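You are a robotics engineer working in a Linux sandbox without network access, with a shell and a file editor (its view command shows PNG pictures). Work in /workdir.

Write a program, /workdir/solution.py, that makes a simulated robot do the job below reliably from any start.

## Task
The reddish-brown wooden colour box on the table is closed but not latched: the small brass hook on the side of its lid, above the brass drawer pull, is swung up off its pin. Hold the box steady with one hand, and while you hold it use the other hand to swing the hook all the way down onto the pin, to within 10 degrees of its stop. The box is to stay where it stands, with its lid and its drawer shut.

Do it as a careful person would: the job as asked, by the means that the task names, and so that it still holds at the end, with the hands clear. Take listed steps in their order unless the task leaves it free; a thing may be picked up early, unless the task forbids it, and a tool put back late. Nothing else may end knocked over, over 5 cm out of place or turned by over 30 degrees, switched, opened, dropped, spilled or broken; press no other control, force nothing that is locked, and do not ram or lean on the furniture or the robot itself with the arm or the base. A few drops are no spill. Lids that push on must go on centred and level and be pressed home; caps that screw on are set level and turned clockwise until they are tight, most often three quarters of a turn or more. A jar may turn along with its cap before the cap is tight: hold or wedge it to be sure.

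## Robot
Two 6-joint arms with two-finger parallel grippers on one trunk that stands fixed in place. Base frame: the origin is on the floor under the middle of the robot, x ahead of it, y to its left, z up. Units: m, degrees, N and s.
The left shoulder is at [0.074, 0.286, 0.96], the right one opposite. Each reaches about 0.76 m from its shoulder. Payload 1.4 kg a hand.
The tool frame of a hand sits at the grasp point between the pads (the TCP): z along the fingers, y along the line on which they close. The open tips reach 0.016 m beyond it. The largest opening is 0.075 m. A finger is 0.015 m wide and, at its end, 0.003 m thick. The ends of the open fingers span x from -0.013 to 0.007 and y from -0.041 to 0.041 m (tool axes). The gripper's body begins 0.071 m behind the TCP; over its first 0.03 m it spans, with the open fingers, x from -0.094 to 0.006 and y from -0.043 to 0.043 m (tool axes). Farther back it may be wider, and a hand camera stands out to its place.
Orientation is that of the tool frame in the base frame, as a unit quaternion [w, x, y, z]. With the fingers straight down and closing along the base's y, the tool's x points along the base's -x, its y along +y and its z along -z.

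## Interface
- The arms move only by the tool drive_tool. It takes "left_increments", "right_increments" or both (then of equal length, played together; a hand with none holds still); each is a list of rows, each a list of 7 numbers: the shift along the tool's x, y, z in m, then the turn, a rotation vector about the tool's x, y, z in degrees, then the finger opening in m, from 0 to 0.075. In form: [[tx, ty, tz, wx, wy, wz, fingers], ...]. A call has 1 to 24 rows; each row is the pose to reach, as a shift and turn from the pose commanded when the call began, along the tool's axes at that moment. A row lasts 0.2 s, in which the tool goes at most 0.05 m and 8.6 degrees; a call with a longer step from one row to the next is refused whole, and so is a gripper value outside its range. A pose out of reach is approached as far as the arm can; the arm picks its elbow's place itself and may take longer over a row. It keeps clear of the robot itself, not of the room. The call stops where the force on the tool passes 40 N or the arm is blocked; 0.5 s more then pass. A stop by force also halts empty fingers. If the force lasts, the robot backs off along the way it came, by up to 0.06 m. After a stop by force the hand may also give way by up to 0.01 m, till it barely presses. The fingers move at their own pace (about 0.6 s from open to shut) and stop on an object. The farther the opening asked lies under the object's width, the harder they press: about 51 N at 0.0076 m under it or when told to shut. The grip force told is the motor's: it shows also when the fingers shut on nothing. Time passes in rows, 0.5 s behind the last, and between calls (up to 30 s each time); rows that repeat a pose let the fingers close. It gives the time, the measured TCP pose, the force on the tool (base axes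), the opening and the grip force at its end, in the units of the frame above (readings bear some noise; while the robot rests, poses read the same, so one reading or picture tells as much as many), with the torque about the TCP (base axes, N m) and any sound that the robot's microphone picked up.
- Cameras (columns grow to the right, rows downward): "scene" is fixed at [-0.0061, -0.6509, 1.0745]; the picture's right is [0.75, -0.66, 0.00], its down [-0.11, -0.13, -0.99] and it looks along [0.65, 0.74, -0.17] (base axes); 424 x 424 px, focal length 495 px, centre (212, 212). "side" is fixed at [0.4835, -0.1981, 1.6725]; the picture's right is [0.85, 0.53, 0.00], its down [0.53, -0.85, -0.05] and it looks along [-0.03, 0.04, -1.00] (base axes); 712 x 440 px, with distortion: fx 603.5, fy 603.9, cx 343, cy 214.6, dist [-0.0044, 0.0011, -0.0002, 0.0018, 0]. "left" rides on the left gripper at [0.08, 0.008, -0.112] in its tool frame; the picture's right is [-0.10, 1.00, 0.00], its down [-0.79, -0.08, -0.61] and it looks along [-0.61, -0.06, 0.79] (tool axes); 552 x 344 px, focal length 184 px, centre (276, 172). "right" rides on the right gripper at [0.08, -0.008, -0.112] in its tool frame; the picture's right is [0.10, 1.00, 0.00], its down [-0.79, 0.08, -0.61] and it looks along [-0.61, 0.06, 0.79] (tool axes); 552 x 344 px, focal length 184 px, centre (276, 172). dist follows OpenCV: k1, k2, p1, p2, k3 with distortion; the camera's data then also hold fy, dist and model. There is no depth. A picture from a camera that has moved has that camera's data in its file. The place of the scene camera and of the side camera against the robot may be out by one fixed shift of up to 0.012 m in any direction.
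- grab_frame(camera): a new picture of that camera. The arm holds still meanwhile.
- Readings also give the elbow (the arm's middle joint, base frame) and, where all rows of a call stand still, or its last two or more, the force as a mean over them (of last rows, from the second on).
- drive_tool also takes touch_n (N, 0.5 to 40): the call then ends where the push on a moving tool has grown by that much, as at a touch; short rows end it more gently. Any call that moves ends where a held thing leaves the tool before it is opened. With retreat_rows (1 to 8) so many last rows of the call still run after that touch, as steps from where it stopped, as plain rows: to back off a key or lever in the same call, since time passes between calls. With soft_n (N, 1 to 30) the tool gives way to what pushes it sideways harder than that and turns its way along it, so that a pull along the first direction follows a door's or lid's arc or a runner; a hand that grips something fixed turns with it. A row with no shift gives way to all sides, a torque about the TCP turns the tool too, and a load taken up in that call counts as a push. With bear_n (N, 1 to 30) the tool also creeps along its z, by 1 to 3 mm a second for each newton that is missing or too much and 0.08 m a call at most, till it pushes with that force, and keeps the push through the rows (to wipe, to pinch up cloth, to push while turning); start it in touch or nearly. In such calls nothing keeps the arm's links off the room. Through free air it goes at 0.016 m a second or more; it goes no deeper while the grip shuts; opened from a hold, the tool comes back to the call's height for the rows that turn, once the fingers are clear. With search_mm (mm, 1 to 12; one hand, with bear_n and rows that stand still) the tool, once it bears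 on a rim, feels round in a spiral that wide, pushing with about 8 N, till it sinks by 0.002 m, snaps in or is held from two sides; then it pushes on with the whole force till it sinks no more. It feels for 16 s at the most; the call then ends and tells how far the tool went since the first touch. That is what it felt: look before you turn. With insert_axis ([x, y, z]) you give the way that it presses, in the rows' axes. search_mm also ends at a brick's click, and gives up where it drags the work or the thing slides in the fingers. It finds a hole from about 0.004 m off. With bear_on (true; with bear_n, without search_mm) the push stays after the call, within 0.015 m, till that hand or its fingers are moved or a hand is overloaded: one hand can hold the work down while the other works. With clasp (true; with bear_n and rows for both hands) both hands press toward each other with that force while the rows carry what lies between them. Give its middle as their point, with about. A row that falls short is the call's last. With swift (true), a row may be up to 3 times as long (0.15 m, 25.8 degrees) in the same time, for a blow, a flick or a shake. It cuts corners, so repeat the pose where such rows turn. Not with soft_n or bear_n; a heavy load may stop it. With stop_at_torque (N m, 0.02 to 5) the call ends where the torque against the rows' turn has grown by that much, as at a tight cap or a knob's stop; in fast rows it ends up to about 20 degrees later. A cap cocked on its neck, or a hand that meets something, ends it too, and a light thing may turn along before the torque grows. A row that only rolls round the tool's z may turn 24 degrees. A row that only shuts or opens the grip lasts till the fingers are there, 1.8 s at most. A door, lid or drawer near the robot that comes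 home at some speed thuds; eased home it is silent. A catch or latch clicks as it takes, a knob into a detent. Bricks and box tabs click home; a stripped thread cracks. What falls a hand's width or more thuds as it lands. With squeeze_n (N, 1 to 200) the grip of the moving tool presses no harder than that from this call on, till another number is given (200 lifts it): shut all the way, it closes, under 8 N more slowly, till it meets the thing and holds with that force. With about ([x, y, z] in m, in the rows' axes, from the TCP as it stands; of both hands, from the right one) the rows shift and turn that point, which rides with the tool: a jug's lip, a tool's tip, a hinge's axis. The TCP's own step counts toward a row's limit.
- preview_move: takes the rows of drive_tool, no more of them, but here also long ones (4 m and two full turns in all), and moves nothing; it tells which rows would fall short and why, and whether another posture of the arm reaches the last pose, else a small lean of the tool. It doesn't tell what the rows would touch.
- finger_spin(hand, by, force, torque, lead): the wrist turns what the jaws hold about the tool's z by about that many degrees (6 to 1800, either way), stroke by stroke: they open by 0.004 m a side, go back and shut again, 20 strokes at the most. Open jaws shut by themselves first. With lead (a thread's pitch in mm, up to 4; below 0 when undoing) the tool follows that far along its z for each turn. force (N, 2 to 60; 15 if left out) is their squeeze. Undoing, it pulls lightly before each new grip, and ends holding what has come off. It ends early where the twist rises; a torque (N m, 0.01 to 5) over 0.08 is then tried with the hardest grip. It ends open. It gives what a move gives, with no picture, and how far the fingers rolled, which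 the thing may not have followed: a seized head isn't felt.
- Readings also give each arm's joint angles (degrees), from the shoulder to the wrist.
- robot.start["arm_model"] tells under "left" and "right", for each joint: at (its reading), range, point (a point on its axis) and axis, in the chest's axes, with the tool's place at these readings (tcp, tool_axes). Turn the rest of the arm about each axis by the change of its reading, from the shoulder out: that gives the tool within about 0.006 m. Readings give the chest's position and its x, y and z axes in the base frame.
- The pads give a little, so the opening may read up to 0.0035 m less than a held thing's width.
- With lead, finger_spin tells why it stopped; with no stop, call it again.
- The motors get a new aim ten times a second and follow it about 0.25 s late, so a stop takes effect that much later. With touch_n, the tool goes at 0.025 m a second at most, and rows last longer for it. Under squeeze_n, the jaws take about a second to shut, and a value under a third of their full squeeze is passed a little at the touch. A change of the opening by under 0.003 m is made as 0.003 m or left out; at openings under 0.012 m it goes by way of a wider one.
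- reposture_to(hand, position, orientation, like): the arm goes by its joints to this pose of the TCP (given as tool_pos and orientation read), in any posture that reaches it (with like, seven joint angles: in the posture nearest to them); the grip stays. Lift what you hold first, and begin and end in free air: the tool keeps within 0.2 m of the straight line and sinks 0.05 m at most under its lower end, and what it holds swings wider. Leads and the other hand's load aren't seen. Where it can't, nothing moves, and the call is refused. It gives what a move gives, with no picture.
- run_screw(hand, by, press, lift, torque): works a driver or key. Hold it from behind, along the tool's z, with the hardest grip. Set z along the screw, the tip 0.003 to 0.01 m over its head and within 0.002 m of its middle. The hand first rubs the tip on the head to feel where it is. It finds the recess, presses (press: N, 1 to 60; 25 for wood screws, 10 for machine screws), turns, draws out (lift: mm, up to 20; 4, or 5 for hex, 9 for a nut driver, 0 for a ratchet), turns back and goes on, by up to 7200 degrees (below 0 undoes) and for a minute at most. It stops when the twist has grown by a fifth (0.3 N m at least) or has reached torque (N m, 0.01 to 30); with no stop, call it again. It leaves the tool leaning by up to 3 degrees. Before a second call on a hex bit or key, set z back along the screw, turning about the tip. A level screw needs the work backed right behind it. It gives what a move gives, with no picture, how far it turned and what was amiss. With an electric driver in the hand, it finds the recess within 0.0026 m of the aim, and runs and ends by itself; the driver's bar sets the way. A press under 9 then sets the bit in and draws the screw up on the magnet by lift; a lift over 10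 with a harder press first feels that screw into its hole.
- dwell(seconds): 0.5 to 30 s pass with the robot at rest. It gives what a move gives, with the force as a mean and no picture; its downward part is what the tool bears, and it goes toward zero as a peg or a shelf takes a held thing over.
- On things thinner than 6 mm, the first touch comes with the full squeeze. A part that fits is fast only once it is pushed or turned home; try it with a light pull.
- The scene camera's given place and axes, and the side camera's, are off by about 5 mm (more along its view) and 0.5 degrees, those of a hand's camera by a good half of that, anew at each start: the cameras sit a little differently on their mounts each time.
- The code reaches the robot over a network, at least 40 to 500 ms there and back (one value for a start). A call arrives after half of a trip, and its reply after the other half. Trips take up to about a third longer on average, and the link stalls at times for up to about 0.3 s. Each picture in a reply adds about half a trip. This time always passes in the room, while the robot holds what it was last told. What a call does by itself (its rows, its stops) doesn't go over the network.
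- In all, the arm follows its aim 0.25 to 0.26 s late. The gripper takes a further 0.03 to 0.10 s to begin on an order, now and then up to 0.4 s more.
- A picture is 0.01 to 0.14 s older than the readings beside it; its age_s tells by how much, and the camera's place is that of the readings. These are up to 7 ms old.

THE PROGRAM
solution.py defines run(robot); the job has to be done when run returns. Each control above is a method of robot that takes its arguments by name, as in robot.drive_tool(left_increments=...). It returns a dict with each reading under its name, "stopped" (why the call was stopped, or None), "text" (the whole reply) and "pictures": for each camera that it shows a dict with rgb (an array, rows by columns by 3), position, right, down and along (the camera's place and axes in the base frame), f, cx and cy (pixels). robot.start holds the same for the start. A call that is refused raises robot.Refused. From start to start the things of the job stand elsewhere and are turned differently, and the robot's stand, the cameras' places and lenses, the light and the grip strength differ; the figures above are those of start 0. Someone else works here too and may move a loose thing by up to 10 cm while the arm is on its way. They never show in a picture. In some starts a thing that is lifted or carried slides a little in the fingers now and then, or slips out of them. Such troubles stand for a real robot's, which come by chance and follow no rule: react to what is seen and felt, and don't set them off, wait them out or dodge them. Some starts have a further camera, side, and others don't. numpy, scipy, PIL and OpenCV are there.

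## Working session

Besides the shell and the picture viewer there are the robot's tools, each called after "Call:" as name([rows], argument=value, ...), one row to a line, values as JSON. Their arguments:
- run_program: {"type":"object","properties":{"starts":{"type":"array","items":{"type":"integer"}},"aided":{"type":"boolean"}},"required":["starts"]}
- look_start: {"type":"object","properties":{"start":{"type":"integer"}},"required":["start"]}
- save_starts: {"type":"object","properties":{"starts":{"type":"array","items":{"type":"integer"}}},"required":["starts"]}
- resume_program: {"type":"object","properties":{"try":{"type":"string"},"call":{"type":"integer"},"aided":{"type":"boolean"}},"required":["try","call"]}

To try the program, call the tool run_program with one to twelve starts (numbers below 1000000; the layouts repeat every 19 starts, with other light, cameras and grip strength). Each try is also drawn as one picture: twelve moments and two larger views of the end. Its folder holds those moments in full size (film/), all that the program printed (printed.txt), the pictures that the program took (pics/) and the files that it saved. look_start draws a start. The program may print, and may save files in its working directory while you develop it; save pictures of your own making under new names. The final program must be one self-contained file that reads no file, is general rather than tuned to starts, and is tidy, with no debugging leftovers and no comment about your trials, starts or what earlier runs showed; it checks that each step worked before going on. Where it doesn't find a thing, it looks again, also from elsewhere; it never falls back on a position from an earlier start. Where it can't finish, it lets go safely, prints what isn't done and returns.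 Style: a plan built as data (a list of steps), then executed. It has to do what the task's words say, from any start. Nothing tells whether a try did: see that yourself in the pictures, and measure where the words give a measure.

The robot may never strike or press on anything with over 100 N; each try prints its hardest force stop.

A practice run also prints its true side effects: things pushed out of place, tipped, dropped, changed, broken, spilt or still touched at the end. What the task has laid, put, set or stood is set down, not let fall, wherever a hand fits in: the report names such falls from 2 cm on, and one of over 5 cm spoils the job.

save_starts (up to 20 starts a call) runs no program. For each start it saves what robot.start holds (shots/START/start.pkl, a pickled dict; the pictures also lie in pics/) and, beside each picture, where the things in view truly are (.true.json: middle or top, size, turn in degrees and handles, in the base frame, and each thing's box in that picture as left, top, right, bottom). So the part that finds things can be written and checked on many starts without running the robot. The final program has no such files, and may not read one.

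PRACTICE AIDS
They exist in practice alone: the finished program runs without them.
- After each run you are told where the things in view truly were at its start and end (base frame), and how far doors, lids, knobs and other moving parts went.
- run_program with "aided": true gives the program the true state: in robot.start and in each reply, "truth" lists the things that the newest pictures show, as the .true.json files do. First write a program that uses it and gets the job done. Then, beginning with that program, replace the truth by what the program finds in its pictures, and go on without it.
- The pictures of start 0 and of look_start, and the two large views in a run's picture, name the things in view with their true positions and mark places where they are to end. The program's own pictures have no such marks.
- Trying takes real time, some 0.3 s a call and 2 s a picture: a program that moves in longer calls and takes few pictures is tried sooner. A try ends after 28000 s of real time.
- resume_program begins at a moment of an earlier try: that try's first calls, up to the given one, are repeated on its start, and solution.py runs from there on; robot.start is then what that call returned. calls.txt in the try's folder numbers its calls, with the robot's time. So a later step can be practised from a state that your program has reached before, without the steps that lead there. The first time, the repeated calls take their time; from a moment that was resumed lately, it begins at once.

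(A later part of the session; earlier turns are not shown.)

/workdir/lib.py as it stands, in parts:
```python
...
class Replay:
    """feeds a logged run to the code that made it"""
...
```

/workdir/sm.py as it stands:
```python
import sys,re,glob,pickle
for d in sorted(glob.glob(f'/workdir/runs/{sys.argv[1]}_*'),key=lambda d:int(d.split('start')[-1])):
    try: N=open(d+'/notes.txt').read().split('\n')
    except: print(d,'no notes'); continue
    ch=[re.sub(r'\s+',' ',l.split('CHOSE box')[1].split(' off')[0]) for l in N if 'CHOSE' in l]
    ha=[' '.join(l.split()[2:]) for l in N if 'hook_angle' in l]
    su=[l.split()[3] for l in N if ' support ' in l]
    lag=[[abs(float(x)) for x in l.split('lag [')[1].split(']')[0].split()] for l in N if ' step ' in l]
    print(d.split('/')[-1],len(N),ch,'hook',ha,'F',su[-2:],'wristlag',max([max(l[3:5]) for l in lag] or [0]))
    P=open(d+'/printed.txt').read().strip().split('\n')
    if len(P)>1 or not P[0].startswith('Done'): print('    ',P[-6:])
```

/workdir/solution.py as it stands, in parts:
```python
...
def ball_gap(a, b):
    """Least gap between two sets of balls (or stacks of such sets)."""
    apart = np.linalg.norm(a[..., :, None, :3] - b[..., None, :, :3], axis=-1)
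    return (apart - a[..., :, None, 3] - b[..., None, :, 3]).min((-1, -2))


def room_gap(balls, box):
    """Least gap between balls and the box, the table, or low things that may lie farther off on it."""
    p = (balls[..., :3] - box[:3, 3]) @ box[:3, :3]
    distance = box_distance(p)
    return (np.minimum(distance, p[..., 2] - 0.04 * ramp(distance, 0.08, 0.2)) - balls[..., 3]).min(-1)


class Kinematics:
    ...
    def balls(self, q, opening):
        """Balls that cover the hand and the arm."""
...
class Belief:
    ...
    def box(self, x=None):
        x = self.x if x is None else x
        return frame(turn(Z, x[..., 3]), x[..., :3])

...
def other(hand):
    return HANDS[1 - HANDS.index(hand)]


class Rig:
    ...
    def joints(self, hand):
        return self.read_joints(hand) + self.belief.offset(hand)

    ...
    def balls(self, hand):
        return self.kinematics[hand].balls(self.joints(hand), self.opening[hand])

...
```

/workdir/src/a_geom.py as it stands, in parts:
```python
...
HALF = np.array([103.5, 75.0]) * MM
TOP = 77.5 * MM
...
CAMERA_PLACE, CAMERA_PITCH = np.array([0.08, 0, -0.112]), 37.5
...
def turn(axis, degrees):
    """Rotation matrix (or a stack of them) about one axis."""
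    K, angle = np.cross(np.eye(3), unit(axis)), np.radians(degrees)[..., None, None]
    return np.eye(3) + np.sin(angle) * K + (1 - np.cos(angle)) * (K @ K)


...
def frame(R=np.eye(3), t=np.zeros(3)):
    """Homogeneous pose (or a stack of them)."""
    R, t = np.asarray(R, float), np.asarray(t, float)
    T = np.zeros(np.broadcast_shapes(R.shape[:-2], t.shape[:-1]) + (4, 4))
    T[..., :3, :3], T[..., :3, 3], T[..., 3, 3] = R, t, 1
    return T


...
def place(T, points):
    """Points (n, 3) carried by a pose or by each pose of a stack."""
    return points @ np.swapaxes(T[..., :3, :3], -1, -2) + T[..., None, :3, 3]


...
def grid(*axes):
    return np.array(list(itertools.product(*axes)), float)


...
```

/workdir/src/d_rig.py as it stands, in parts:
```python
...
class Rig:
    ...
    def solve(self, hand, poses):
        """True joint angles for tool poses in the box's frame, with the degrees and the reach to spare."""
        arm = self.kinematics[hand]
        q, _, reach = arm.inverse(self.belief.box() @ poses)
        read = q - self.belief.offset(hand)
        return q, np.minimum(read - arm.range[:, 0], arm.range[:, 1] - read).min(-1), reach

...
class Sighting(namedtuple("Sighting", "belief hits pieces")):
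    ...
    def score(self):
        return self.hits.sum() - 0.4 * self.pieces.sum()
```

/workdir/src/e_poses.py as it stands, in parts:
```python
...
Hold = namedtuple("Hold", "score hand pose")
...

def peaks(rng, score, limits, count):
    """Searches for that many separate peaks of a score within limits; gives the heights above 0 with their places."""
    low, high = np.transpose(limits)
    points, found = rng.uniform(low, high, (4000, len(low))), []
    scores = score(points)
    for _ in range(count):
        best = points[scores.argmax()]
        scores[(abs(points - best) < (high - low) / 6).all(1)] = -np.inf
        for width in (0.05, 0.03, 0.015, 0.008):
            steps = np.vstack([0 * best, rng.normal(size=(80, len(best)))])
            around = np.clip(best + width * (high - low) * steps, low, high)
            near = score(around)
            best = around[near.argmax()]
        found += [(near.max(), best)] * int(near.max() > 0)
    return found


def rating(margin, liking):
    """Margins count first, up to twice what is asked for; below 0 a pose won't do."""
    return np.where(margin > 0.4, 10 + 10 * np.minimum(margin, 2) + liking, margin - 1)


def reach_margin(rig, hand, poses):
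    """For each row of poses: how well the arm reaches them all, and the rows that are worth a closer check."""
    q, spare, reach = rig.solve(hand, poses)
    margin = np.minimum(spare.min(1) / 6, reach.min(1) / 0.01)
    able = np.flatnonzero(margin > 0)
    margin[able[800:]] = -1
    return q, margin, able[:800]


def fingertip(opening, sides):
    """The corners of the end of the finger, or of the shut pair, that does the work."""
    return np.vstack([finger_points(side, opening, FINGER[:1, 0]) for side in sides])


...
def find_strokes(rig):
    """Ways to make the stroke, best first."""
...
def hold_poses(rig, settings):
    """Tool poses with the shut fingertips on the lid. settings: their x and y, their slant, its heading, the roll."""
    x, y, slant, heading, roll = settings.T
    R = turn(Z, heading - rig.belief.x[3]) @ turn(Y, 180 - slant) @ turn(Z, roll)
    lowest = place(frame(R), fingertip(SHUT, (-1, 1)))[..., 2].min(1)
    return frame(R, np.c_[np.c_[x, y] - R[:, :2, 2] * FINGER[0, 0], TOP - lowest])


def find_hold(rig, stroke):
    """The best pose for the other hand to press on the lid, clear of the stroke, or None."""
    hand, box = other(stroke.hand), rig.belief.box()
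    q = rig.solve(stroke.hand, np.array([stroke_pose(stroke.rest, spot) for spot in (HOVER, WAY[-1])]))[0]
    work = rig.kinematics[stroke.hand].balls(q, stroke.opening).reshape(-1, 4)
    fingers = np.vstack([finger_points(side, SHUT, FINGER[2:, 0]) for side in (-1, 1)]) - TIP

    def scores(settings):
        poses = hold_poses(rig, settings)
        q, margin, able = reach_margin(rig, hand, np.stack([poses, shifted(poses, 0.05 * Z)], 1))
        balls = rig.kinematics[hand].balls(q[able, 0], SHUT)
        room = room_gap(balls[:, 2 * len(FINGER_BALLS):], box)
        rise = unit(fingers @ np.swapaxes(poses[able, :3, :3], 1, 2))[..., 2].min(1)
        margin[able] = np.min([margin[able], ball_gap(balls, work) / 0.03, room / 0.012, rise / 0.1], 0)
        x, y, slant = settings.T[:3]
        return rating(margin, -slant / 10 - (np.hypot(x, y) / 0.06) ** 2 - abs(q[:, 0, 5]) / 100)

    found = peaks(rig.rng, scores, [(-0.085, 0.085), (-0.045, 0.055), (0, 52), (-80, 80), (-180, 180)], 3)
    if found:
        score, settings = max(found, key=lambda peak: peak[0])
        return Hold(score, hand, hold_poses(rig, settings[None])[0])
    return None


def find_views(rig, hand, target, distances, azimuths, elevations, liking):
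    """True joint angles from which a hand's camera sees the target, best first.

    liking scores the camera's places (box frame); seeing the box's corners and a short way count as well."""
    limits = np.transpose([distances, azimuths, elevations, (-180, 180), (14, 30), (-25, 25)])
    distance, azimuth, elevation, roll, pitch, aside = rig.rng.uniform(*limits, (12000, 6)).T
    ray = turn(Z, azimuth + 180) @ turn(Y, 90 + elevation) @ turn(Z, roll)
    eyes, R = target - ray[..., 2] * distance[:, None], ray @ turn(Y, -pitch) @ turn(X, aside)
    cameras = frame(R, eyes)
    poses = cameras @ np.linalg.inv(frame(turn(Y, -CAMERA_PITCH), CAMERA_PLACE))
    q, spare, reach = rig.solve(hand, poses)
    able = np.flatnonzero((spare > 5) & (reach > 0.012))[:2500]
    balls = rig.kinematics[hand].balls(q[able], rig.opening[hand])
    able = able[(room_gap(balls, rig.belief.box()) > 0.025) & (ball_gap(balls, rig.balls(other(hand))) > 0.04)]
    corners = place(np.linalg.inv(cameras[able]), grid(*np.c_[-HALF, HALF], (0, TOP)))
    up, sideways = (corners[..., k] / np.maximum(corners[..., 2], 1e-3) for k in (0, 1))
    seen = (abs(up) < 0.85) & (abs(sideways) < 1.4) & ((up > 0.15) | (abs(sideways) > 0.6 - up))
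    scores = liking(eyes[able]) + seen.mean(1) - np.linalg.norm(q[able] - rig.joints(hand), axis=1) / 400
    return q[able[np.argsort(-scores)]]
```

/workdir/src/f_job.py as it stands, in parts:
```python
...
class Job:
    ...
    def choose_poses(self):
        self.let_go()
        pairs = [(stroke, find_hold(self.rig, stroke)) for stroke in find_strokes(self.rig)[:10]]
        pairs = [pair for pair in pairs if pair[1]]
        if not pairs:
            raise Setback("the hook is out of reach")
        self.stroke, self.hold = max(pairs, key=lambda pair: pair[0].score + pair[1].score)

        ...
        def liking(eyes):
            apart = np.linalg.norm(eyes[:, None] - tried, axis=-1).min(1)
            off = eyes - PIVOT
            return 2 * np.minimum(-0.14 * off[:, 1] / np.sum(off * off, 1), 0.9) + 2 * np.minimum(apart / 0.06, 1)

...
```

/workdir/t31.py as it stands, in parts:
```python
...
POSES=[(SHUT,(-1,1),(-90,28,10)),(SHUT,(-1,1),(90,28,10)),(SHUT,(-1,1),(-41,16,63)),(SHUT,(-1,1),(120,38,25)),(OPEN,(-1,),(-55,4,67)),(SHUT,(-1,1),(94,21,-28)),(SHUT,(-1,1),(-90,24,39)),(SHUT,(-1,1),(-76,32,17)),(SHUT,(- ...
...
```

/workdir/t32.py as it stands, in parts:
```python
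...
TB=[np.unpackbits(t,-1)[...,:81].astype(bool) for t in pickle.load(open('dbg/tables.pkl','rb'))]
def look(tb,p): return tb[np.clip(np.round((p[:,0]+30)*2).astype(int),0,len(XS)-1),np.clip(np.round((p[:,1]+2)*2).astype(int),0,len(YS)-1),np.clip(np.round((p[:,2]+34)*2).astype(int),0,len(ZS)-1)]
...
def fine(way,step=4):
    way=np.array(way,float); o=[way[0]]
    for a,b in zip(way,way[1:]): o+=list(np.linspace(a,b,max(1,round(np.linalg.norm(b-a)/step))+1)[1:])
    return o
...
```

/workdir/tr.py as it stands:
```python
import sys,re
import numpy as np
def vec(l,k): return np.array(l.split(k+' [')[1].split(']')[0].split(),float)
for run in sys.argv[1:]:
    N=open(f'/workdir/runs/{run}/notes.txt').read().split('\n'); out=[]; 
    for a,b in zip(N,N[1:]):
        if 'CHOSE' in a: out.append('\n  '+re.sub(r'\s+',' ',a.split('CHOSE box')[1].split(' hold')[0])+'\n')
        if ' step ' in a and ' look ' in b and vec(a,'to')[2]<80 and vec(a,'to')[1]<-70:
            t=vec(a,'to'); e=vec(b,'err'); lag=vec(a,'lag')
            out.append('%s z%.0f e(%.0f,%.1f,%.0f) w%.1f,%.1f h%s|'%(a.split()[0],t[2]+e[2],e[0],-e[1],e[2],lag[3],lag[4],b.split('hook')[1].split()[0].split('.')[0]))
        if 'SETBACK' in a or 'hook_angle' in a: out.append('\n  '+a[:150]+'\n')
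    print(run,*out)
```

```bash
cd /workdir; python3 sm.py 017; python3 tr.py $(ls runs | grep ^017)
```

```text
017_start1 98 [' [713.4 -74. 757.4 -46.9] right shut 40+22 [110. 30. 10.] hold [-80.4 21.3 80.7] slant 52'] hook ['77 0.19', '0 0.23'] F ['5.69', '5.78'] wristlag 1.4
017_start3 78 [' [660.8 60.1 759.8 29.8] right shut 35+26 [-29. 15. 68.] hold [-29.2 25.4 78.4] slant 27'] hook ['83 0.15', '0 0.23'] F ['6.99', '6.87'] wristlag 0.6
017_start5 92 [' [730.5 -65.2 762.3 264.8] left shut 39+23 [-54. 39. 34.] hold [ 81.2 -15.8 81.6] slant 52'] hook ['80 0.19', '-2 0.24'] F ['6.18', '6.29'] wristlag 1.0
017_start7 133 [' [646. -49.3 762.5 55.4] right open 17+25 [-56. 11. 75.] hold [17. 51.6 78.6] slant 33'] hook ['79 0.2', '9 0.18', '4 0.14'] F ['6.31', '6.74'] wristlag 2.0
     ['check the hook: the hook stands 9 degrees from its stop', 'Done: the hook is seen 4 degrees from its stop.']
017_start11 199 [' [539.6 -89.1 760.6 79.5] right open 16+27 [-19. 5. 85.] hold [ 9.8 33.2 78.2] slant 21'] hook ['81 0.16', '42 0.33', '-1 0.14'] F ['7.71', '8.08'] wristlag 2.8
     ['check the hook: the hook stands 42 degrees from its stop', 'check the hook: the right hand has no place to look from', 'Done: the hook is seen 0 degrees from its stop.']
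017_start14 82 [' [569.1 61.1 761.7 169.6] left shut 39+27 [ 79. 28. -31.] hold [26.4 28.2 78.3] slant 19'] hook ['78 0.19', '0 0.26'] F ['8.85', '8.66'] wristlag 0.8
017_start1 
   [713.4 -74. 757.4 -46.9] right shut 40+22 [110. 30. 10.]
 
  [46]   hook_angle 77 0.19
 [57] z81 e(-0,-2.5,4) w-0.0,-0.2 h79| [59] z76 e(0,-0.4,-0) w-0.2,-0.1 h79| [61] z77 e(1,-2.0,4) w1.4,-0.3 h79| [63] z76 e(0,-1.9,4) w0.1,-0.1 h79| [65] z76 e(1,-2.8,8) w0.2,-0.2 h79| [67] z77 e(1,-4.6,9) w0.6,-0.1 h79| [69] z76 e(-0,0.8,-1) w-0.2,-0.0 h79| [71] z77 e(1,-0.4,4) w-0.1,0.1 h79| [73] z72 e(-1,0.6,-0) w-0.3,0.1 h79| [75] z65 e(-0,0.7,-3) w-0.1,-0.0 h68| [77] z64 e(1,0.3,-1) w-0.0,-0.1 h65| [79] z58 e(0,0.5,-3) w0.5,-0.2 h45| [81] z55 e(-1,2.7,-2) w-0.3,-0.0 h42| [83] z59 e(0,-0.3,2) w-0.2,-0.0 h42| [85] z52 e(-0,-0.2,-1) w0.3,-0.2 h34| [87] z52 e(1,0.2,2) w0.4,-0.2 h21| [89] z48 e(1,0.5,2) w-0.3,0.1 h17| [91] z45 e(2,-0.5,2) w-0.6,-0.5 h-0| [93] z44 e(-1,-0.8,2) w-0.9,-0.2 h-0| 
  [99]   hook_angle 0 0.23

017_start11 
   [539.6 -89.1 760.6 79.5] right open 16+27 [-19. 5. 85.]
 
  [48]   hook_angle 81 0.16
 
  [103]   hook_angle 42 0.33
 
  [103] SETBACK the hook stands 42 degrees from its stop None
 
  [139] SETBACK the right hand has no place to look from None
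 
  [191]   hook_angle -1 0.14

017_start14 
   [569.1 61.1 761.7 169.6] left shut 39+27 [ 79. 28. -31.]
 
  [46]   hook_angle 78 0.19
 [54] z76 e(1,0.9,1) w-0.1,-0.2 h79| [56] z72 e(-1,0.3,1) w0.0,-0.1 h79| [58] z65 e(0,-0.8,-2) w-0.1,-0.0 h61| [60] z62 e(1,1.0,-0) w0.0,-0.0 h55| [62] z62 e(-1,0.3,3) w-0.3,-0.0 h51| [64] z53 e(2,-0.5,-2) w-0.0,-0.0 h26| [66] z52 e(1,-0.9,1) w0.1,-0.0 h9| [68] z48 e(-1,-0.2,1) w0.0,-0.0 h9| [70] z42 e(2,-0.5,-2) w-0.0,0.2 h-0| [72] z40 e(-1,-0.2,-1) w0.4,-0.1 h-0| [74] z42 e(-4,-0.2,1) w0.8,-0.0 h-0| [76] z44 e(-2,-0.8,4) w0.5,0.0 h-0| 
  [82]   hook_angle 0 0.26

017_start3 
   [660.8 60.1 759.8 29.8] right shut 35+26 [-29. 15. 68.]
 
  [46]   hook_angle 83 0.15
 [53] z79 e(0,-0.0,-0) w0.0,-0.1 h79| [55] z78 e(0,-0.2,3) w-0.3,-0.1 h79| [57] z69 e(-0,0.9,-2) w0.2,-0.1 h65| [59] z68 e(0,-0.9,0) w-0.0,0.1 h65| [61] z63 e(-1,0.3,-0) w-0.2,-0.2 h60| [63] z60 e(-1,-0.4,1) w0.0,-0.2 h50| [65] z59 e(1,1.2,3) w0.1,-0.2 h37| [67] z53 e(-0,-0.3,1) w0.2,-0.2 h21| [69] z48 e(-0,-0.1,-0) w-0.6,0.0 h10| [71] z46 e(0,-1.1,1) w-0.5,0.1 h2| [73] z46 e(-1,-0.5,1) w0.1,0.3 h-0| 
  [79]   hook_angle 0 0.23

017_start5 
   [730.5 -65.2 762.3 264.8] left shut 39+23 [-54. 39. 34.]
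 
  [50]   hook_angle 80 0.19
 [57] z82 e(-1,-1.6,4) w0.1,-0.1 h79| [59] z77 e(-1,0.8,-1) w-0.3,-0.2 h79| [61] z68 e(-2,2.2,-6) w0.4,0.1 h67| [63] z75 e(2,-1.2,1) w-0.6,0.0 h67| [65] z71 e(0,-0.6,1) w0.1,0.2 h67| [67] z67 e(-1,-1.5,2) w0.4,0.0 h54| [69] z63 e(-1,-0.0,1) w-0.3,-0.2 h48| [71] z54 e(2,1.3,-4) w-0.2,0.1 h32| [73] z52 e(-1,1.6,-2) w-0.0,0.2 h26| [75] z54 e(-1,0.9,0) w0.1,-0.2 h26| [77] z53 e(1,-1.7,2) w-0.8,0.2 h13| [79] z51 e(1,0.3,0) w-0.0,0.0 h10| [81] z47 e(0,0.4,-1) w-0.2,-0.2 h2| [83] z47 e(0,-1.1,4) w-0.0,-0.0 h-0| [85] z48 e(0,-1.6,4) w0.6,0.3 h-0| [87] z48 e(1,-2.0,5) w1.0,-0.2 h-0| 
  [93]   hook_angle -2 0.24

017_start7 
   [646. -49.3 762.5 55.4] right open 17+25 [-56. 11. 75.]
 
  [42]   hook_angle 79 0.2
 
  [84]   hook_angle 9 0.18
 
  [84] SETBACK the hook stands 9 degrees from its stop None
 
  [126]   hook_angle 4 0.14
```

```bash
cd /workdir; cat > tr.py <<'E'
import sys,re
import numpy as np
def vec(l,k): return np.array(l.split(k+' [')[1].split(']')[0].split(),float)
for run in sys.argv[1:]:
    N=open(f'/workdir/runs/{run}/notes.txt').read().split('\n'); out=[]; on=False; z0=None
    for a,b in zip(N,N[1:]):
        if 'CHOSE' in a: out.append('\n  '+re.sub(r'\s+',' ',a.split('CHOSE box')[1].split(' hold')[0])+'\n')
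        if 'STEP' in a: on='swing' in a; z0=None
        if on and ' step ' in a:
            t=vec(a,'to'); z0=z0 or t[2]-17; l=' look ' in b; e=vec(b if l else a,'err'); lag=vec(a,'lag')
            out.append('%s z%.0f e(%.0f,%.1f,%.0f) w%.1f,%.1f %s|'%(a.split()[0],t[2]-z0+e[2],e[0],-e[1],e[2],lag[3],lag[4],'h'+b.split('hook')[1].split()[0].split('.')[0]+('!' if ' 0/' in b else '') if l else ''))
        if 'SETBACK' in a or 'hook_angle' in a: out.append('\n  '+re.sub(r'\s+',' ',a[:150])+'\n')
    print(run,*out)
E
python3 tr.py 017_start7 017_start11; grep CHOSE runs/017_start{7,11}/notes.txt
```

```text
017_start7 
   [646. -49.3 762.5 55.4] right open 17+25 [-56. 11. 75.]
 
  [42] hook_angle 79 0.2
 [47] z15 e(1,2.2,-2) w0.6,-0.2 h79| [49] z14 e(0,-0.4,-3) w0.6,-0.3 h79| [51] z12 e(0,-1.1,2) w-0.1,-0.1 h79| [53] z9 e(0,0.1,3) w0.4,-0.0 h79| [55] z4 e(-1,-1.3,2) w-0.5,0.2 h77| [57] z-3 e(-1,0.7,-1) w-0.3,-0.1 h54| [59] z-6 e(0,-0.2,-0) w-0.1,-0.1 h48| [61] z-6 e(2,0.6,4) w0.2,-0.1 h42| [63] z-14 e(0,-1.0,-4) w-0.2,0.0 h31| [65] z-12 e(-1,1.8,2) w-0.5,-0.3 h28| [67] z-16 e(-1,0.7,-3) w-0.2,-0.0 h23| [69] z-15 e(0,1.0,2) w0.2,-0.2 h17| [71] z-18 e(-1,0.7,2) w0.2,-0.1 h12| [73] z-19 e(0,1.2,5) w-0.2,-0.0 h2| [75] z-22 e(0,1.9,2) w1.0,-0.3 h1| [77] z-17 e(0,3.3,7) w-0.0,-0.1 h-0| [79] z-21 e(2,2.3,3) w2.0,-0.0 h3| [81] z-15 e(0,0.2,5) w-0.3,0.2 | [82] z35 e(-0,-0.8,-6) w0.4,0.1 | 
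  [84] hook_angle 9 0.18
 
  [84] SETBACK the hook stands 9 degrees from its stop None
 [88] z15 e(1,1.7,-2) w0.4,-0.1 h5| [90] z19 e(-0,0.3,2) w-0.3,-0.1 h5| [92] z14 e(-0,1.0,3) w0.3,-0.1 h5| [94] z6 e(-0,-0.7,-1) w-0.0,-0.2 h5| [96] z4 e(-0,-0.5,1) w0.4,-0.0 h5| [98] z-1 e(1,0.2,0) w0.3,-0.1 h5| [100] z-5 e(-1,-0.3,0) w-0.0,0.1 h5| [102] z-9 e(0,-1.6,0) w0.3,-0.1 h5| [104] z-8 e(-0,-0.1,1) w-0.4,-0.2 h5| [106] z-8 e(0,2.2,4) w-0.2,-0.1 h5| [108] z-15 e(-0,0.2,-3) w-0.0,-0.1 h5| [110] z-16 e(-0,1.8,0) w0.9,-0.1 h5| [112] z-20 e(-1,-1.3,-4) w0.7,-0.1 h5| [114] z-21 e(-1,0.1,-2) w0.4,-0.1 h5| [116] z-20 e(0,-0.0,3) w1.4,0.2 h-0| [118] z-19 e(-0,1.4,4) w0.5,-0.1 h0| [120] z-21 e(2,1.5,2) w1.7,-0.2 h3| [122] z-17 e(-1,0.7,3) w0.4,-0.0 | [123] z41 e(0,0.3,1) w0.1,-0.3 | 
  [126] hook_angle 4 0.14

017_start11 
   [539.6 -89.1 760.6 79.5] right open 16+27 [-19. 5. 85.]
 
  [48] hook_angle 81 0.16
 [53] z25 e(0,1.3,8) w-2.3,-0.1 h79| [55] z13 e(-0,-1.8,-4) w-0.4,-0.1 h79| [57] z22 e(0,1.6,5) w-2.0,-0.2 h79| [59] z20 e(1,0.1,2) w-1.2,-0.2 h79| [61] z2 e(-1,-1.6,-8) w0.9,-0.3 h75| [63] z11 e(0,1.6,1) w-0.6,-0.3 h75| [65] z0 e(-1,-0.7,-6) w1.6,-0.2 h72| [67] z10 e(-1,0.5,4) w0.3,-0.4 h69| [69] z5 e(1,2.0,3) w0.2,-0.2 h69| [71] z2 e(1,0.2,0) w-0.7,-0.2 h61| [73] z-8 e(1,-1.8,-6) w0.9,-0.2 h51| [75] z1 e(-0,-0.4,3) w0.2,-0.2 h51| [77] z-10 e(-0,-0.1,-4) w1.9,-0.3 h42| [79] z-6 e(-1,-0.4,0) w-0.8,-0.1 h42| [81] z-9 e(-1,1.0,1) w2.5,-0.1 h42| [83] z-8 e(-2,2.0,6) w-2.8,0.1 h42| [85] z-12 e(0,0.1,2) w-0.9,0.0 h17| [87] z-20 e(-1,-1.1,-3) w-0.5,-0.2 h6| [89] z-17 e(1,0.0,3) w0.2,0.3 h3| [91] z-23 e(-1,3.0,1) w-0.0,-0.6 h0| [93] z-23 e(1,3.4,1) w0.5,-0.7 h0| [95] z-28 e(-1,0.6,-4) w-0.7,-0.7 h1| [97] z-30 e(-1,-0.2,-6) w0.1,-0.7 h3| [99] z-34 e(-0,-3.0,-5) w0.8,-0.1 | [100] z50 e(-1,2.4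,10) w-2.1,0.1 | 
  [103] hook_angle 42 0.33
 
  [103] SETBACK the hook stands 42 degrees from its stop None
 [108] z18 e(1,0.2,1) w1.0,0.1 h41| [110] z12 e(-2,0.8,1) w-0.0,0.0 h41| [112] z6 e(-1,-0.7,-5) w0.4,-0.2 h41| [114] z12 e(0,0.9,5) w1.0,-0.2 h41| [116] z5 e(2,-1.3,-2) w-1.2,-0.2 h41| [118] z3 e(1,-0.6,-0) w0.5,0.0 h41| [120] z6 e(1,3.2,8) w-0.2,-0.0 h41| [122] z-6 e(0,0.3,-5) w-1.4,-0.1 h41| [124] z-5 e(0,0.9,0) w-1.9,-0.3 h41| [126] z-9 e(-2,0.8,-0) w-0.4,-0.1 h41| [128] z-15 e(-0,-1.3,-2) w-1.2,-0.2 h23| [130] z-18 e(-1,0.2,-2) w-0.4,-0.1 h10| [132] z-18 e(-2,-0.1,2) w-0.3,-0.3 h2| [134] z-20 e(-1,0.7,4) w-1.2,0.1 h-0| [136] z-20 e(-1,1.2,3) w-0.2,-0.1 h0| [138] z-15 e(-1,0.8,4) w0.7,-0.1 | [139] z32 e(1,-0.3,-8) w1.9,-0.2 | 
  [139] SETBACK the right hand has no place to look from None
 [143] z13 e(-0,-4.5,-4) w-0.2,-0.0 h0| [145] z24 e(1,2.6,7) w-1.5,-0.1 h0| [147] z23 e(-1,2.5,6) w-2.2,0.2 h0| [149] z8 e(-1,-0.6,-9) w-0.6,-0.1 h0| [151] z15 e(-0,-0.5,-2) w-0.4,-0.3 h0| [153] z6 e(0,-0.9,-2) w2.4,-0.2 h0| [155] z9 e(2,2.7,4) w0.6,-0.3 h0| [157] z1 e(1,-1.5,-3) w0.5,-0.6 h0| [159] z4 e(0,-0.6,4) w-1.0,-0.1 h0| [161] z1 e(-2,3.0,0) w2.0,0.1 h0| [163] z2 e(-0,2.5,5) w0.5,-0.3 h0| [165] z-7 e(-0,-1.3,-4) w1.2,-0.2 h0| [167] z-8 e(0,-1.0,-1) w0.0,-0.4 h0| [169] z-12 e(1,-1.1,-1) w-0.3,-0.5 h0| [171] z-17 e(-1,-1.1,-2) w-0.5,-0.2 h0| [173] z-20 e(-0,-0.4,-2) w-0.8,-0.3 h0| [175] z-22 e(-2,1.1,-0) w0.2,0.1 h0| [177] z-21 e(0,1.5,1) w0.8,-0.1 h0| [179] z-22 e(-0,1.9,4) w2.1,-0.1 h-0| [181] z-24 e(-0,2.0,1) w1.4,-0.5 h0| [183] z-23 e(-0,1.8,2) w0.5,-0.2 h0| [185] z-23 e(1,3.0,2) w1.0,-0.4 h0| [187] z-15 e(0,2.2,7) w-0.7,-0.3 | [188] z40 e(-2,0.3,-0) w-1.0,0.0 | 
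  [191] hook_angle -1 0.14

runs/017_start7/notes.txt:[16] CHOSE box [646.  -49.3 762.5  55.4] right open 17+25 [-56.  11.  75.] hold [17.  51.6 78.6] slant 33 off [ 0.5 -0.6  0.7 -0.8  0.6  1.8] [-1.2  0.4  0.   1.1 -0.9 -1.5]
runs/017_start11/notes.txt:[16] CHOSE box [539.6 -89.1 760.6  79.5] right open 16+27 [-19.   5.  85.] hold [ 9.8 33.2 78.2] slant 21 off [ 0.2  0.   0.7 -1.2  0.3  0.7] [-0.3  0.8 -0.6  1.8  1.   0.7]
```

View /workdir/runs/017_start11/film.png

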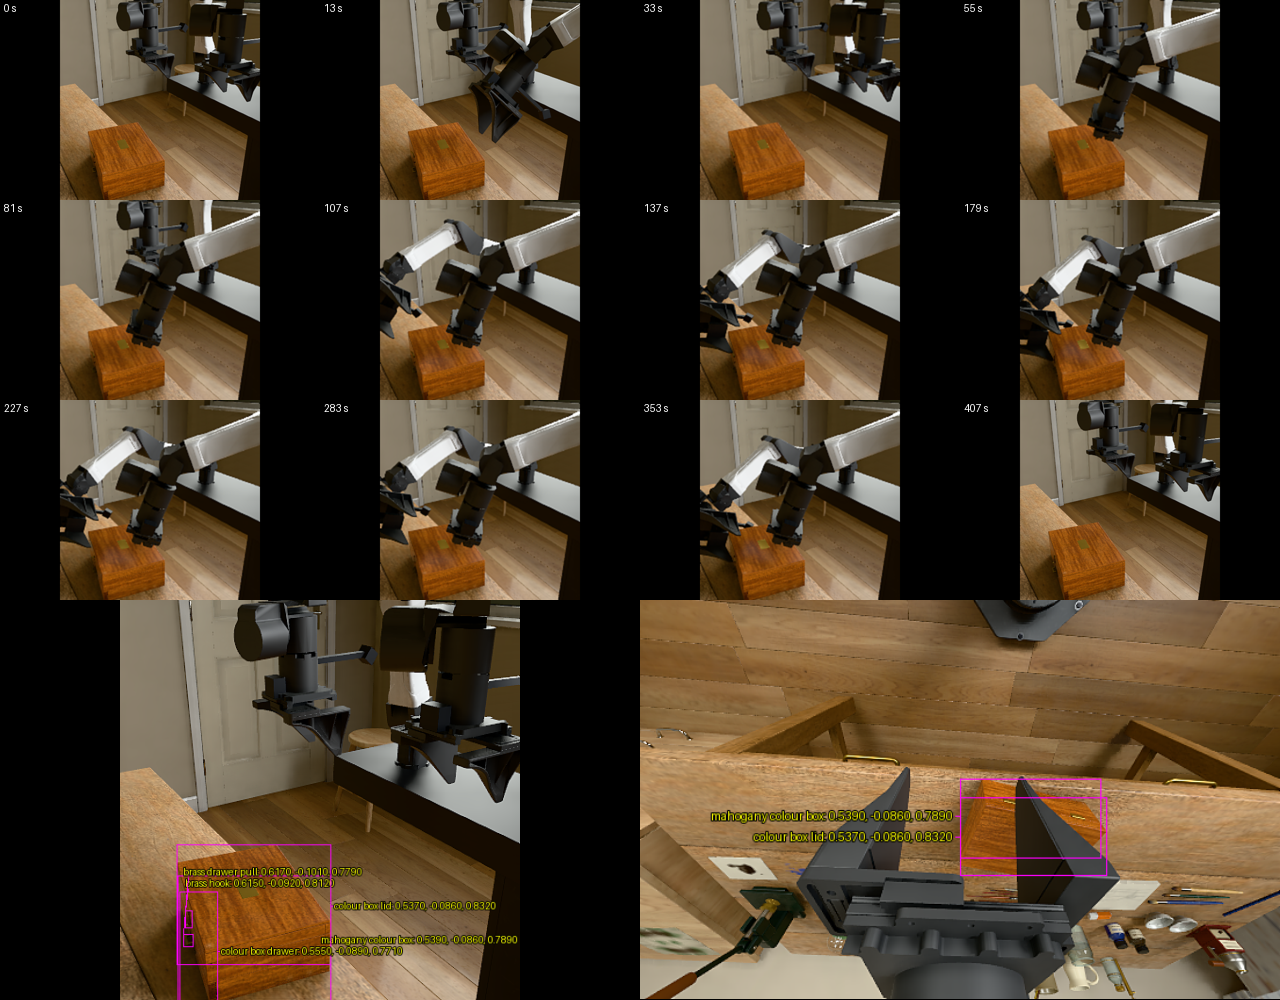

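```bash
cd /workdir; cat > t35.py <<'E'
from lib import *
run=sys.argv[1]; k=int(sys.argv[2])
g={}; exec(open(f'/workdir/runs/{run}/solution.py').read(),g); R=Replay(run,k+1); g['Rec'].save=lambda s:None
f=g['Job'].go_to_one_of
def w(s,hand,choices):
    rig=s.rig; print(R.i,hand,len(choices),rig.joints(hand).round(),'room',room_gap(rig.balls(hand),rig.belief.box()),'apart',ball_gap(rig.balls(hand),rig.balls(other(hand))))
    if R.i==k:
        print(choices.round()); pickle.dump((rig.belief.x,rig.reading,choices),open('dbg/stuck.pkl','wb'))
    return f(s,hand,choices)
g['Job'].go_to_one_of=w
try: g['run'](R)
except Done: pass
E
OMP_NUM_THREADS=1 python3 t35.py 017_start11 139
```

```text
4 left 5 [46. 20. 82. 78. 90. 46.] room 0.1588076445664576 apart 0.11573651065352591
10 right 5 [15. 12. 93. 76. 91. 16.] room 0.15951381336129716 apart 0.11248229782388872
45 right 3 [15. 12. 92. 77. 90. 16.] room 0.16016831678934657 apart 0.04958965322796661
100 right 4 [ 1. 72. 42. 14.  9. 33.] room 0.03599222915850466 apart 0.07893848180649546
check the hook: the hook stands 42 degrees from its stop
139 right 0 [ 1. 72. 48.  3.  9. 38.] room 0.021934487590812547 apart 0.0731475274281177
[]
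check the hook: the right hand has no place to look from
```

```bash
cd /workdir; python3 - <<'E'
s=open('src/e_poses.py').read()
a=s.index("def peaks("); b=s.index("def fingertip(")
s=s[:a]+'''def peaks(rng, score, limits, count):
    """Climbs that many separate peaks of a score within limits; gives those above 0, highest first, with heights."""
    low, high = np.transpose(limits)
    points, found = rng.uniform(low, high, (5000, len(low))), []
    scores = score(points)
    for _ in range(count):
        best, spread = points[scores.argmax()], np.eye(len(low)) / 400
        scores[(abs(points - best) < (high - low) / 6).all(1)] = -np.inf
        for _ in range(7):
            steps = np.vstack([0 * best, rng.multivariate_normal(0 * best, spread, 60)])
            around = np.clip(best + (high - low) * steps, low, high)
            near = score(around)
            good = steps[np.argsort(-near)[:10]]
            best, spread = around[near.argmax()], 0.25 * spread + 0.075 * good.T @ good
        found += [(near.max(), best)] * int(near.max() > 0)
    return sorted(found, key=lambda peak: -peak[0])


def rating(margin, liking):
    """Margins count first, up to twice what is asked for; below 0 a pose won't do."""
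    return np.where(margin > 0.4, 10 + 10 * np.minimum(margin, 2) + liking, margin - 1)


def reach_margin(rig, hand, poses):
    """For each row of poses: the joint angles and how well the arm reaches them; and the rows worth a closer check."""
    q, spare, reach = rig.solve(hand, poses)
    margin = np.minimum(spare.min(1) / 6, reach.min(1) / 0.01)
    order = np.argsort(-np.minimum(margin, 2), kind="stable")
    margin[order[800:]] = -100
    return q, margin, order[:800]


'''+s[b:]
a=s.index("    if found:\n        score, settings"); b=s.index("def find_views(")
s=s[:a]+'''    return Hold(found[0][0], hand, hold_poses(rig, found[0][1][None])[0]) if found else None


def view_poses(target, settings):
    """Camera poses. settings: distance, azimuth and elevation from the target, and roll, pitch and turn aside."""
    distance, azimuth, elevation, roll, pitch, aside = settings.T
    ray = turn(Z, azimuth + 180) @ turn(Y, 90 + elevation) @ turn(Z, roll)
    return frame(ray @ turn(Y, -pitch) @ turn(X, aside), target - ray[..., 2] * distance[:, None])


def find_views(rig, hand, target, distances, azimuths, elevations, liking):
    """True joint angles from which a hand's camera sees the target, best first.

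    liking scores the camera's places; seeing the box's corners and a short way count as well."""
    to_tool, standing = np.linalg.inv(frame(turn(Y, -CAMERA_PITCH), CAMERA_PLACE)), rig.balls(other(hand))

    def scores(settings):
        cameras = view_poses(target, settings)
        q, margin, able = reach_margin(rig, hand, cameras[:, None] @ to_tool)
        balls = rig.kinematics[hand].balls(q[able, 0], rig.opening[hand])
        gaps = [margin[able] + 0.4, room_gap(balls, rig.belief.box()) / 0.015, ball_gap(balls, standing) / 0.025]
        margin[able] = np.min(gaps, 0) - 0.5
        corners = place(np.linalg.inv(cameras), grid(*np.c_[-HALF, HALF], (0, TOP)))
        up, sideways = (corners[..., k] / np.maximum(corners[..., 2], 1e-3) for k in (0, 1))
        seen = (abs(up) < 0.85) & (abs(sideways) < 1.4) & ((up > 0.15) | (abs(sideways) > 0.6 - up))
        way = np.linalg.norm(q[:, 0] - rig.joints(hand), axis=1)
        return rating(np.minimum(margin, 0.4 + 0.1 * np.minimum(margin, 1.5)), liking(cameras[:, :3, 3]) + seen.mean(1) - way / 400)

    found = peaks(rig.rng, scores, [distances, azimuths, elevations, (-180, 180), (14, 30), (-25, 25)], 4)
    return [rig.solve(hand, view_poses(target, settings[None])[0] @ to_tool)[0] for _, settings in found]
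'''
s=s.replace('''        return rating(np.minimum(margin, 0.4 + 0.1 * np.minimum(margin, 1.5)), liking(cameras[:, :3, 3]) + seen.mean(1) - way / 400)''','''        return rating(margin, 10 * (liking(cameras[:, :3, 3]) + seen.mean(1) - way / 400))''')
s=s.replace('''[margin[able] + 0.4, room_gap(balls, rig.belief.box()) / 0.015, ball_gap(balls, standing) / 0.025]
        margin[able] = np.min(gaps, 0) - 0.5''','''[room_gap(balls, rig.belief.box()) / 0.01 - 1.6, ball_gap(balls, standing) / 0.015 - 1.8]
        margin[able] = np.min([margin[able], *gaps], 0)''')
open('src/e_poses.py','w').write(s)
s=open('src/f_job.py').read()
s=s.replace("[:5])",")")
open('src/f_job.py','w').write(s)
E
OMP_NUM_THREADS=1 python3 t16.py "[7,11,3,5]" 4
```

```text
7 [64. -4. 56.] 22+25 right open [-55.   2.  66.] sp 38 re 14 hold [16. 55.] slant 28 gap 60 9.7s
7 [64. -4. 56.] 23+25 right open [-54.   2.  66.] sp 38 re 14 hold [23. 55.] slant 28 gap 61 8.4s
7 [64. -4. 56.] 22+25 right open [-55.   2.  66.] sp 40 re 16 hold [20. 55.] slant 28 gap 60 9.0s
7 [64. -4. 56.] 21+25 right open [-52.   3.  67.] sp 37 re 13 hold [ 7. 55.] slant 29 gap 60 9.6s
11 [54. -9. 80.] 24+26 right open [-54.   3.  66.] sp 25 re 16 hold [45. 55.] slant 11 gap 60 9.2s
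11 [54. -9. 80.] 24+26 right open [-54.   3.  66.] sp 25 re 16 hold [46. 55.] slant 12 gap 60 8.4s
11 [54. -9. 80.] 24+26 right open [-54.   3.  66.] sp 25 re 16 hold [50. 55.] slant 11 gap 62 8.7s
11 [54. -9. 80.] 24+26 right open [-54.   3.  66.] sp 25 re 16 hold [48. 55.] slant 11 gap 61 8.6s
3 [65.  6. 30.] 35+26 right shut [-28.  12.  68.] sp 44 re 37 hold [-23.  34.] slant 22 gap 65 15.2s
3 [65.  6. 30.] 35+26 right shut [-25.  11.  69.] sp 44 re 40 hold [-17.  37.] slant 23 gap 72 16.4s
3 [65.  6. 30.] 35+26 right shut [-29.  12.  68.] sp 44 re 36 hold [-21.  34.] slant 23 gap 63 15.1s
3 [65.  6. 30.] 35+26 right shut [-26.  11.  69.] sp 44 re 39 hold [-24.  45.] slant 20 gap 66 16.2s
5 [ 72.  -6. -95.] 39+24 left shut [118.  38.  25.] sp 24 re 40 hold [ 65. -28.] slant 47 gap 60 15.1s
5 [ 72.  -6. -95.] 39+24 left shut [117.  39.  23.] sp 24 re 40 hold [ 55. -14.] slant 51 gap 61 15.4s
5 [ 72.  -6. -95.] 39+24 left shut [113.  42.  13.] sp 24 re 40 hold [ 58. -25.] slant 50 gap 60 15.1s
5 [ 72.  -6. -95.] 39+24 left shut [114.  41.  16.] sp 24 re 40 hold [ 56. -16.] slant 51 gap 60 15.5s
```

```bash
cd /workdir; python3 - <<'E'
s=open('src/f_job.py').read()
a=s.index("        pairs = [(stroke, find_hold"); b=s.index("        if not pairs:")
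s=s[:a]+'''        pairs = []
        for stroke in find_strokes(self.rig)[:10]:
            hold = find_hold(self.rig, stroke)
            pairs += [(stroke, hold)] if hold else []
            if hold and hold.score > 22:
                break
'''+s[b:]
open('src/f_job.py','w').write(s)
E
cat > t36.py <<'E'
from t32 import *
def sim2(k,way,N=500,th0=80,pn=(.8,1.2,2.8)):
    rng=np.random.default_rng(0); tb=TB[k]; way=np.array(way,float)
    P=way[None]+(rng.normal(size=(N,1,3))*[1.2,1.0,1.3]+rng.normal(size=(N,len(way),3))*pn)-[0,1.1,0]
    P[...,1]=np.maximum(P[...,1],0.5); th=np.full(N,th0); out=np.zeros(N); n=np.arange(N); I=np.arange(81)
    for a,b in zip(range(len(way)),range(1,len(way))):
        for s in np.linspace(0,1,int(np.linalg.norm(way[b]-way[a])*2)+8)[1:]:
            p=P[:,a]+s*(P[:,b]-P[:,a]); out=np.maximum(out-.25,0)
            for _ in range(3):
                c=look(tb,p+out[:,None]*[0,1,0])
                lo=np.where(~c&(I<=th[:,None]),I,-1).max(1); lo=np.where((lo<0)&(th>0),0,lo); hi=np.where(~c&(I>=th[:,None]),I,200).min(1)
                dn=(lo>=0)&(th-lo<=7); up=(hi-th<=4)&(~dn|(hi-th<th-lo)); ok=dn|up
                th=np.where(up,hi,np.where(dn,lo,th)); out=out+0.5*(~ok)
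                if ok.all(): break
    return th
def path(v,g=4.2):
    xa,zb,xc,zc,xe,ze=v
    return fine([(xa,g,12),(xa,g,zb),(xc,g,zc),(xe,g,ze)])+[np.array((xe-6,g+9,ze+1))]
def opt(k):
    v=np.array([-17,-7,-9,-20,-6,-20.]) if k in (2,4) else np.array([-20,-10,-12,-23,-9,-23.]); pn=(.8,1.2,2.8) if k in (2,4) else (.8,1,1.8)
    f=lambda v:(sim2(k,path(v),pn=pn)<=5).mean(); t=np.sin(np.radians(POSES[k][2][2]))
    now=f(np.array([-21,-10,-12.5,-24,-9,-24])+np.array([4.5,3]*3)*t); best=f(v)
    for st in (2,2,1,1):
        for j in range(6):
            for s in (-st,st):
                w=v.copy(); w[j]+=s; sc=f(w)
                if sc>best+0.002: v,best=w,sc; break
    return POSES[k][2],now,v,best
if __name__=='__main__':
    with mp.Pool(2) as p:
        for r in p.map(opt,(4,2,0,1,3,5,6,7)): print(*r)
E
time python3 t36.py
```

```text
(-55, 4, 67) 0.924 [-13.  -6.  -5. -20.  -4. -22.] 1.0
(-41, 16, 63) 0.93 [-17.  -9.  -9. -19.  -6. -24.] 0.954
(-90, 28, 10) 0.656 [-22. -12. -13. -21. -13. -24.] 0.924
(90, 28, 10) 0.736 [-19. -12. -13. -23. -11. -25.] 0.932
(120, 38, 25) 0.982 [-18. -12. -10. -23.  -7. -23.] 0.992
(94, 21, -28) 1.0 [-20. -10. -12. -23.  -9. -23.] 1.0
(-90, 24, 39) 0.604 [-20. -12. -14. -21. -10. -24.] 0.89
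(-76, 32, 17) 0.96 [-23. -10. -10. -23. -10. -23.] 0.984
real	0m59.451s
user	1m44.741s
sys	0m1.950s
```

```bash
cd /workdir; cat > t37.py <<'E'
from t36 import *
def path(k,end,off,g=4.2,ex=((0,6,0),(-10,9,2),(-10,9,40))):
    t=np.sin(np.radians(POSES[k][2][2])); w=np.array([(-21,g,10),(-21,g,-10)]+[(x,g,z) for x,z in end])+np.array([off[0],0,off[1]])*t
    return fine(w)+[w[-1]+e for e in ex]
def job(a):
    r=[(sim2(k,path(k,*a),N=300,pn=(.8,1.2,2.8) if k in (2,4) else (.8,1,1.8))<=5).mean() for k in range(8)]
    return a,np.round(np.array(r)*100).astype(int),np.mean(r).round(3)
A=[(end,off) for end in ([(-12.5,-24),(-9,-24)],[(-12.5,-24)],[(-13,-22),(-11,-25)],[(-13,-22),(-9,-24)],[(-14,-21),(-11,-23)],[(-11,-24)]) for off in ((4.5,3),(6,3),(7,4))]
with mp.Pool(2) as p:
    for r in p.map(job,A): print(*r)
E
time python3 t37.py
```

```text
([(-12.5, -24), (-9, -24)], (4.5, 3)) [ 64  72  92  98  91 100  61  95] 0.843
([(-12.5, -24), (-9, -24)], (6, 3)) [ 63  71  89  99  96 100  49  96] 0.828
([(-12.5, -24), (-9, -24)], (7, 4)) [ 67  73  84  98  98 100  52  95] 0.832
([(-12.5, -24)], (4.5, 3)) [90 92 78 90 79 99 89 96] 0.892
([(-12.5, -24)], (6, 3)) [88 93 92 94 93 97 87 97] 0.925
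([(-12.5, -24)], (7, 4)) [89 93 84 93 96 96 85 97] 0.916
([(-13, -22), (-11, -25)], (4.5, 3)) [ 77  88  91  98  91 100  76  96] 0.896
([(-13, -22), (-11, -25)], (6, 3)) [ 75  85  91  98  97 100  71  97] 0.892
([(-13, -22), (-11, -25)], (7, 4)) [75 85 83 97 98 99 68 96] 0.878
([(-13, -22), (-9, -24)], (4.5, 3)) [ 74  80  92  97  93 100  70  95] 0.878
([(-13, -22), (-9, -24)], (6, 3)) [ 69  71  88  98  97 100  61  95] 0.849
([(-13, -22), (-9, -24)], (7, 4)) [ 68  73  83  97  98 100  63  95] 0.844
([(-14, -21), (-11, -23)], (4.5, 3)) [ 89  92  91  92  91 100  88  95] 0.922
([(-14, -21), (-11, -23)], (6, 3)) [86 90 88 94 96 98 85 95] 0.914
([(-14, -21), (-11, -23)], (7, 4)) [86 91 79 93 97 98 85 95] 0.906
([(-11, -24)], (4.5, 3)) [ 83  89  94  96  93 100  83  97] 0.918
([(-11, -24)], (6, 3)) [81 87 88 97 98 99 80 96] 0.908
([(-11, -24)], (7, 4)) [82 89 75 97 98 99 81 95] 0.895
real	0m23.618s
user	0m40.630s
sys	0m1.536s
```

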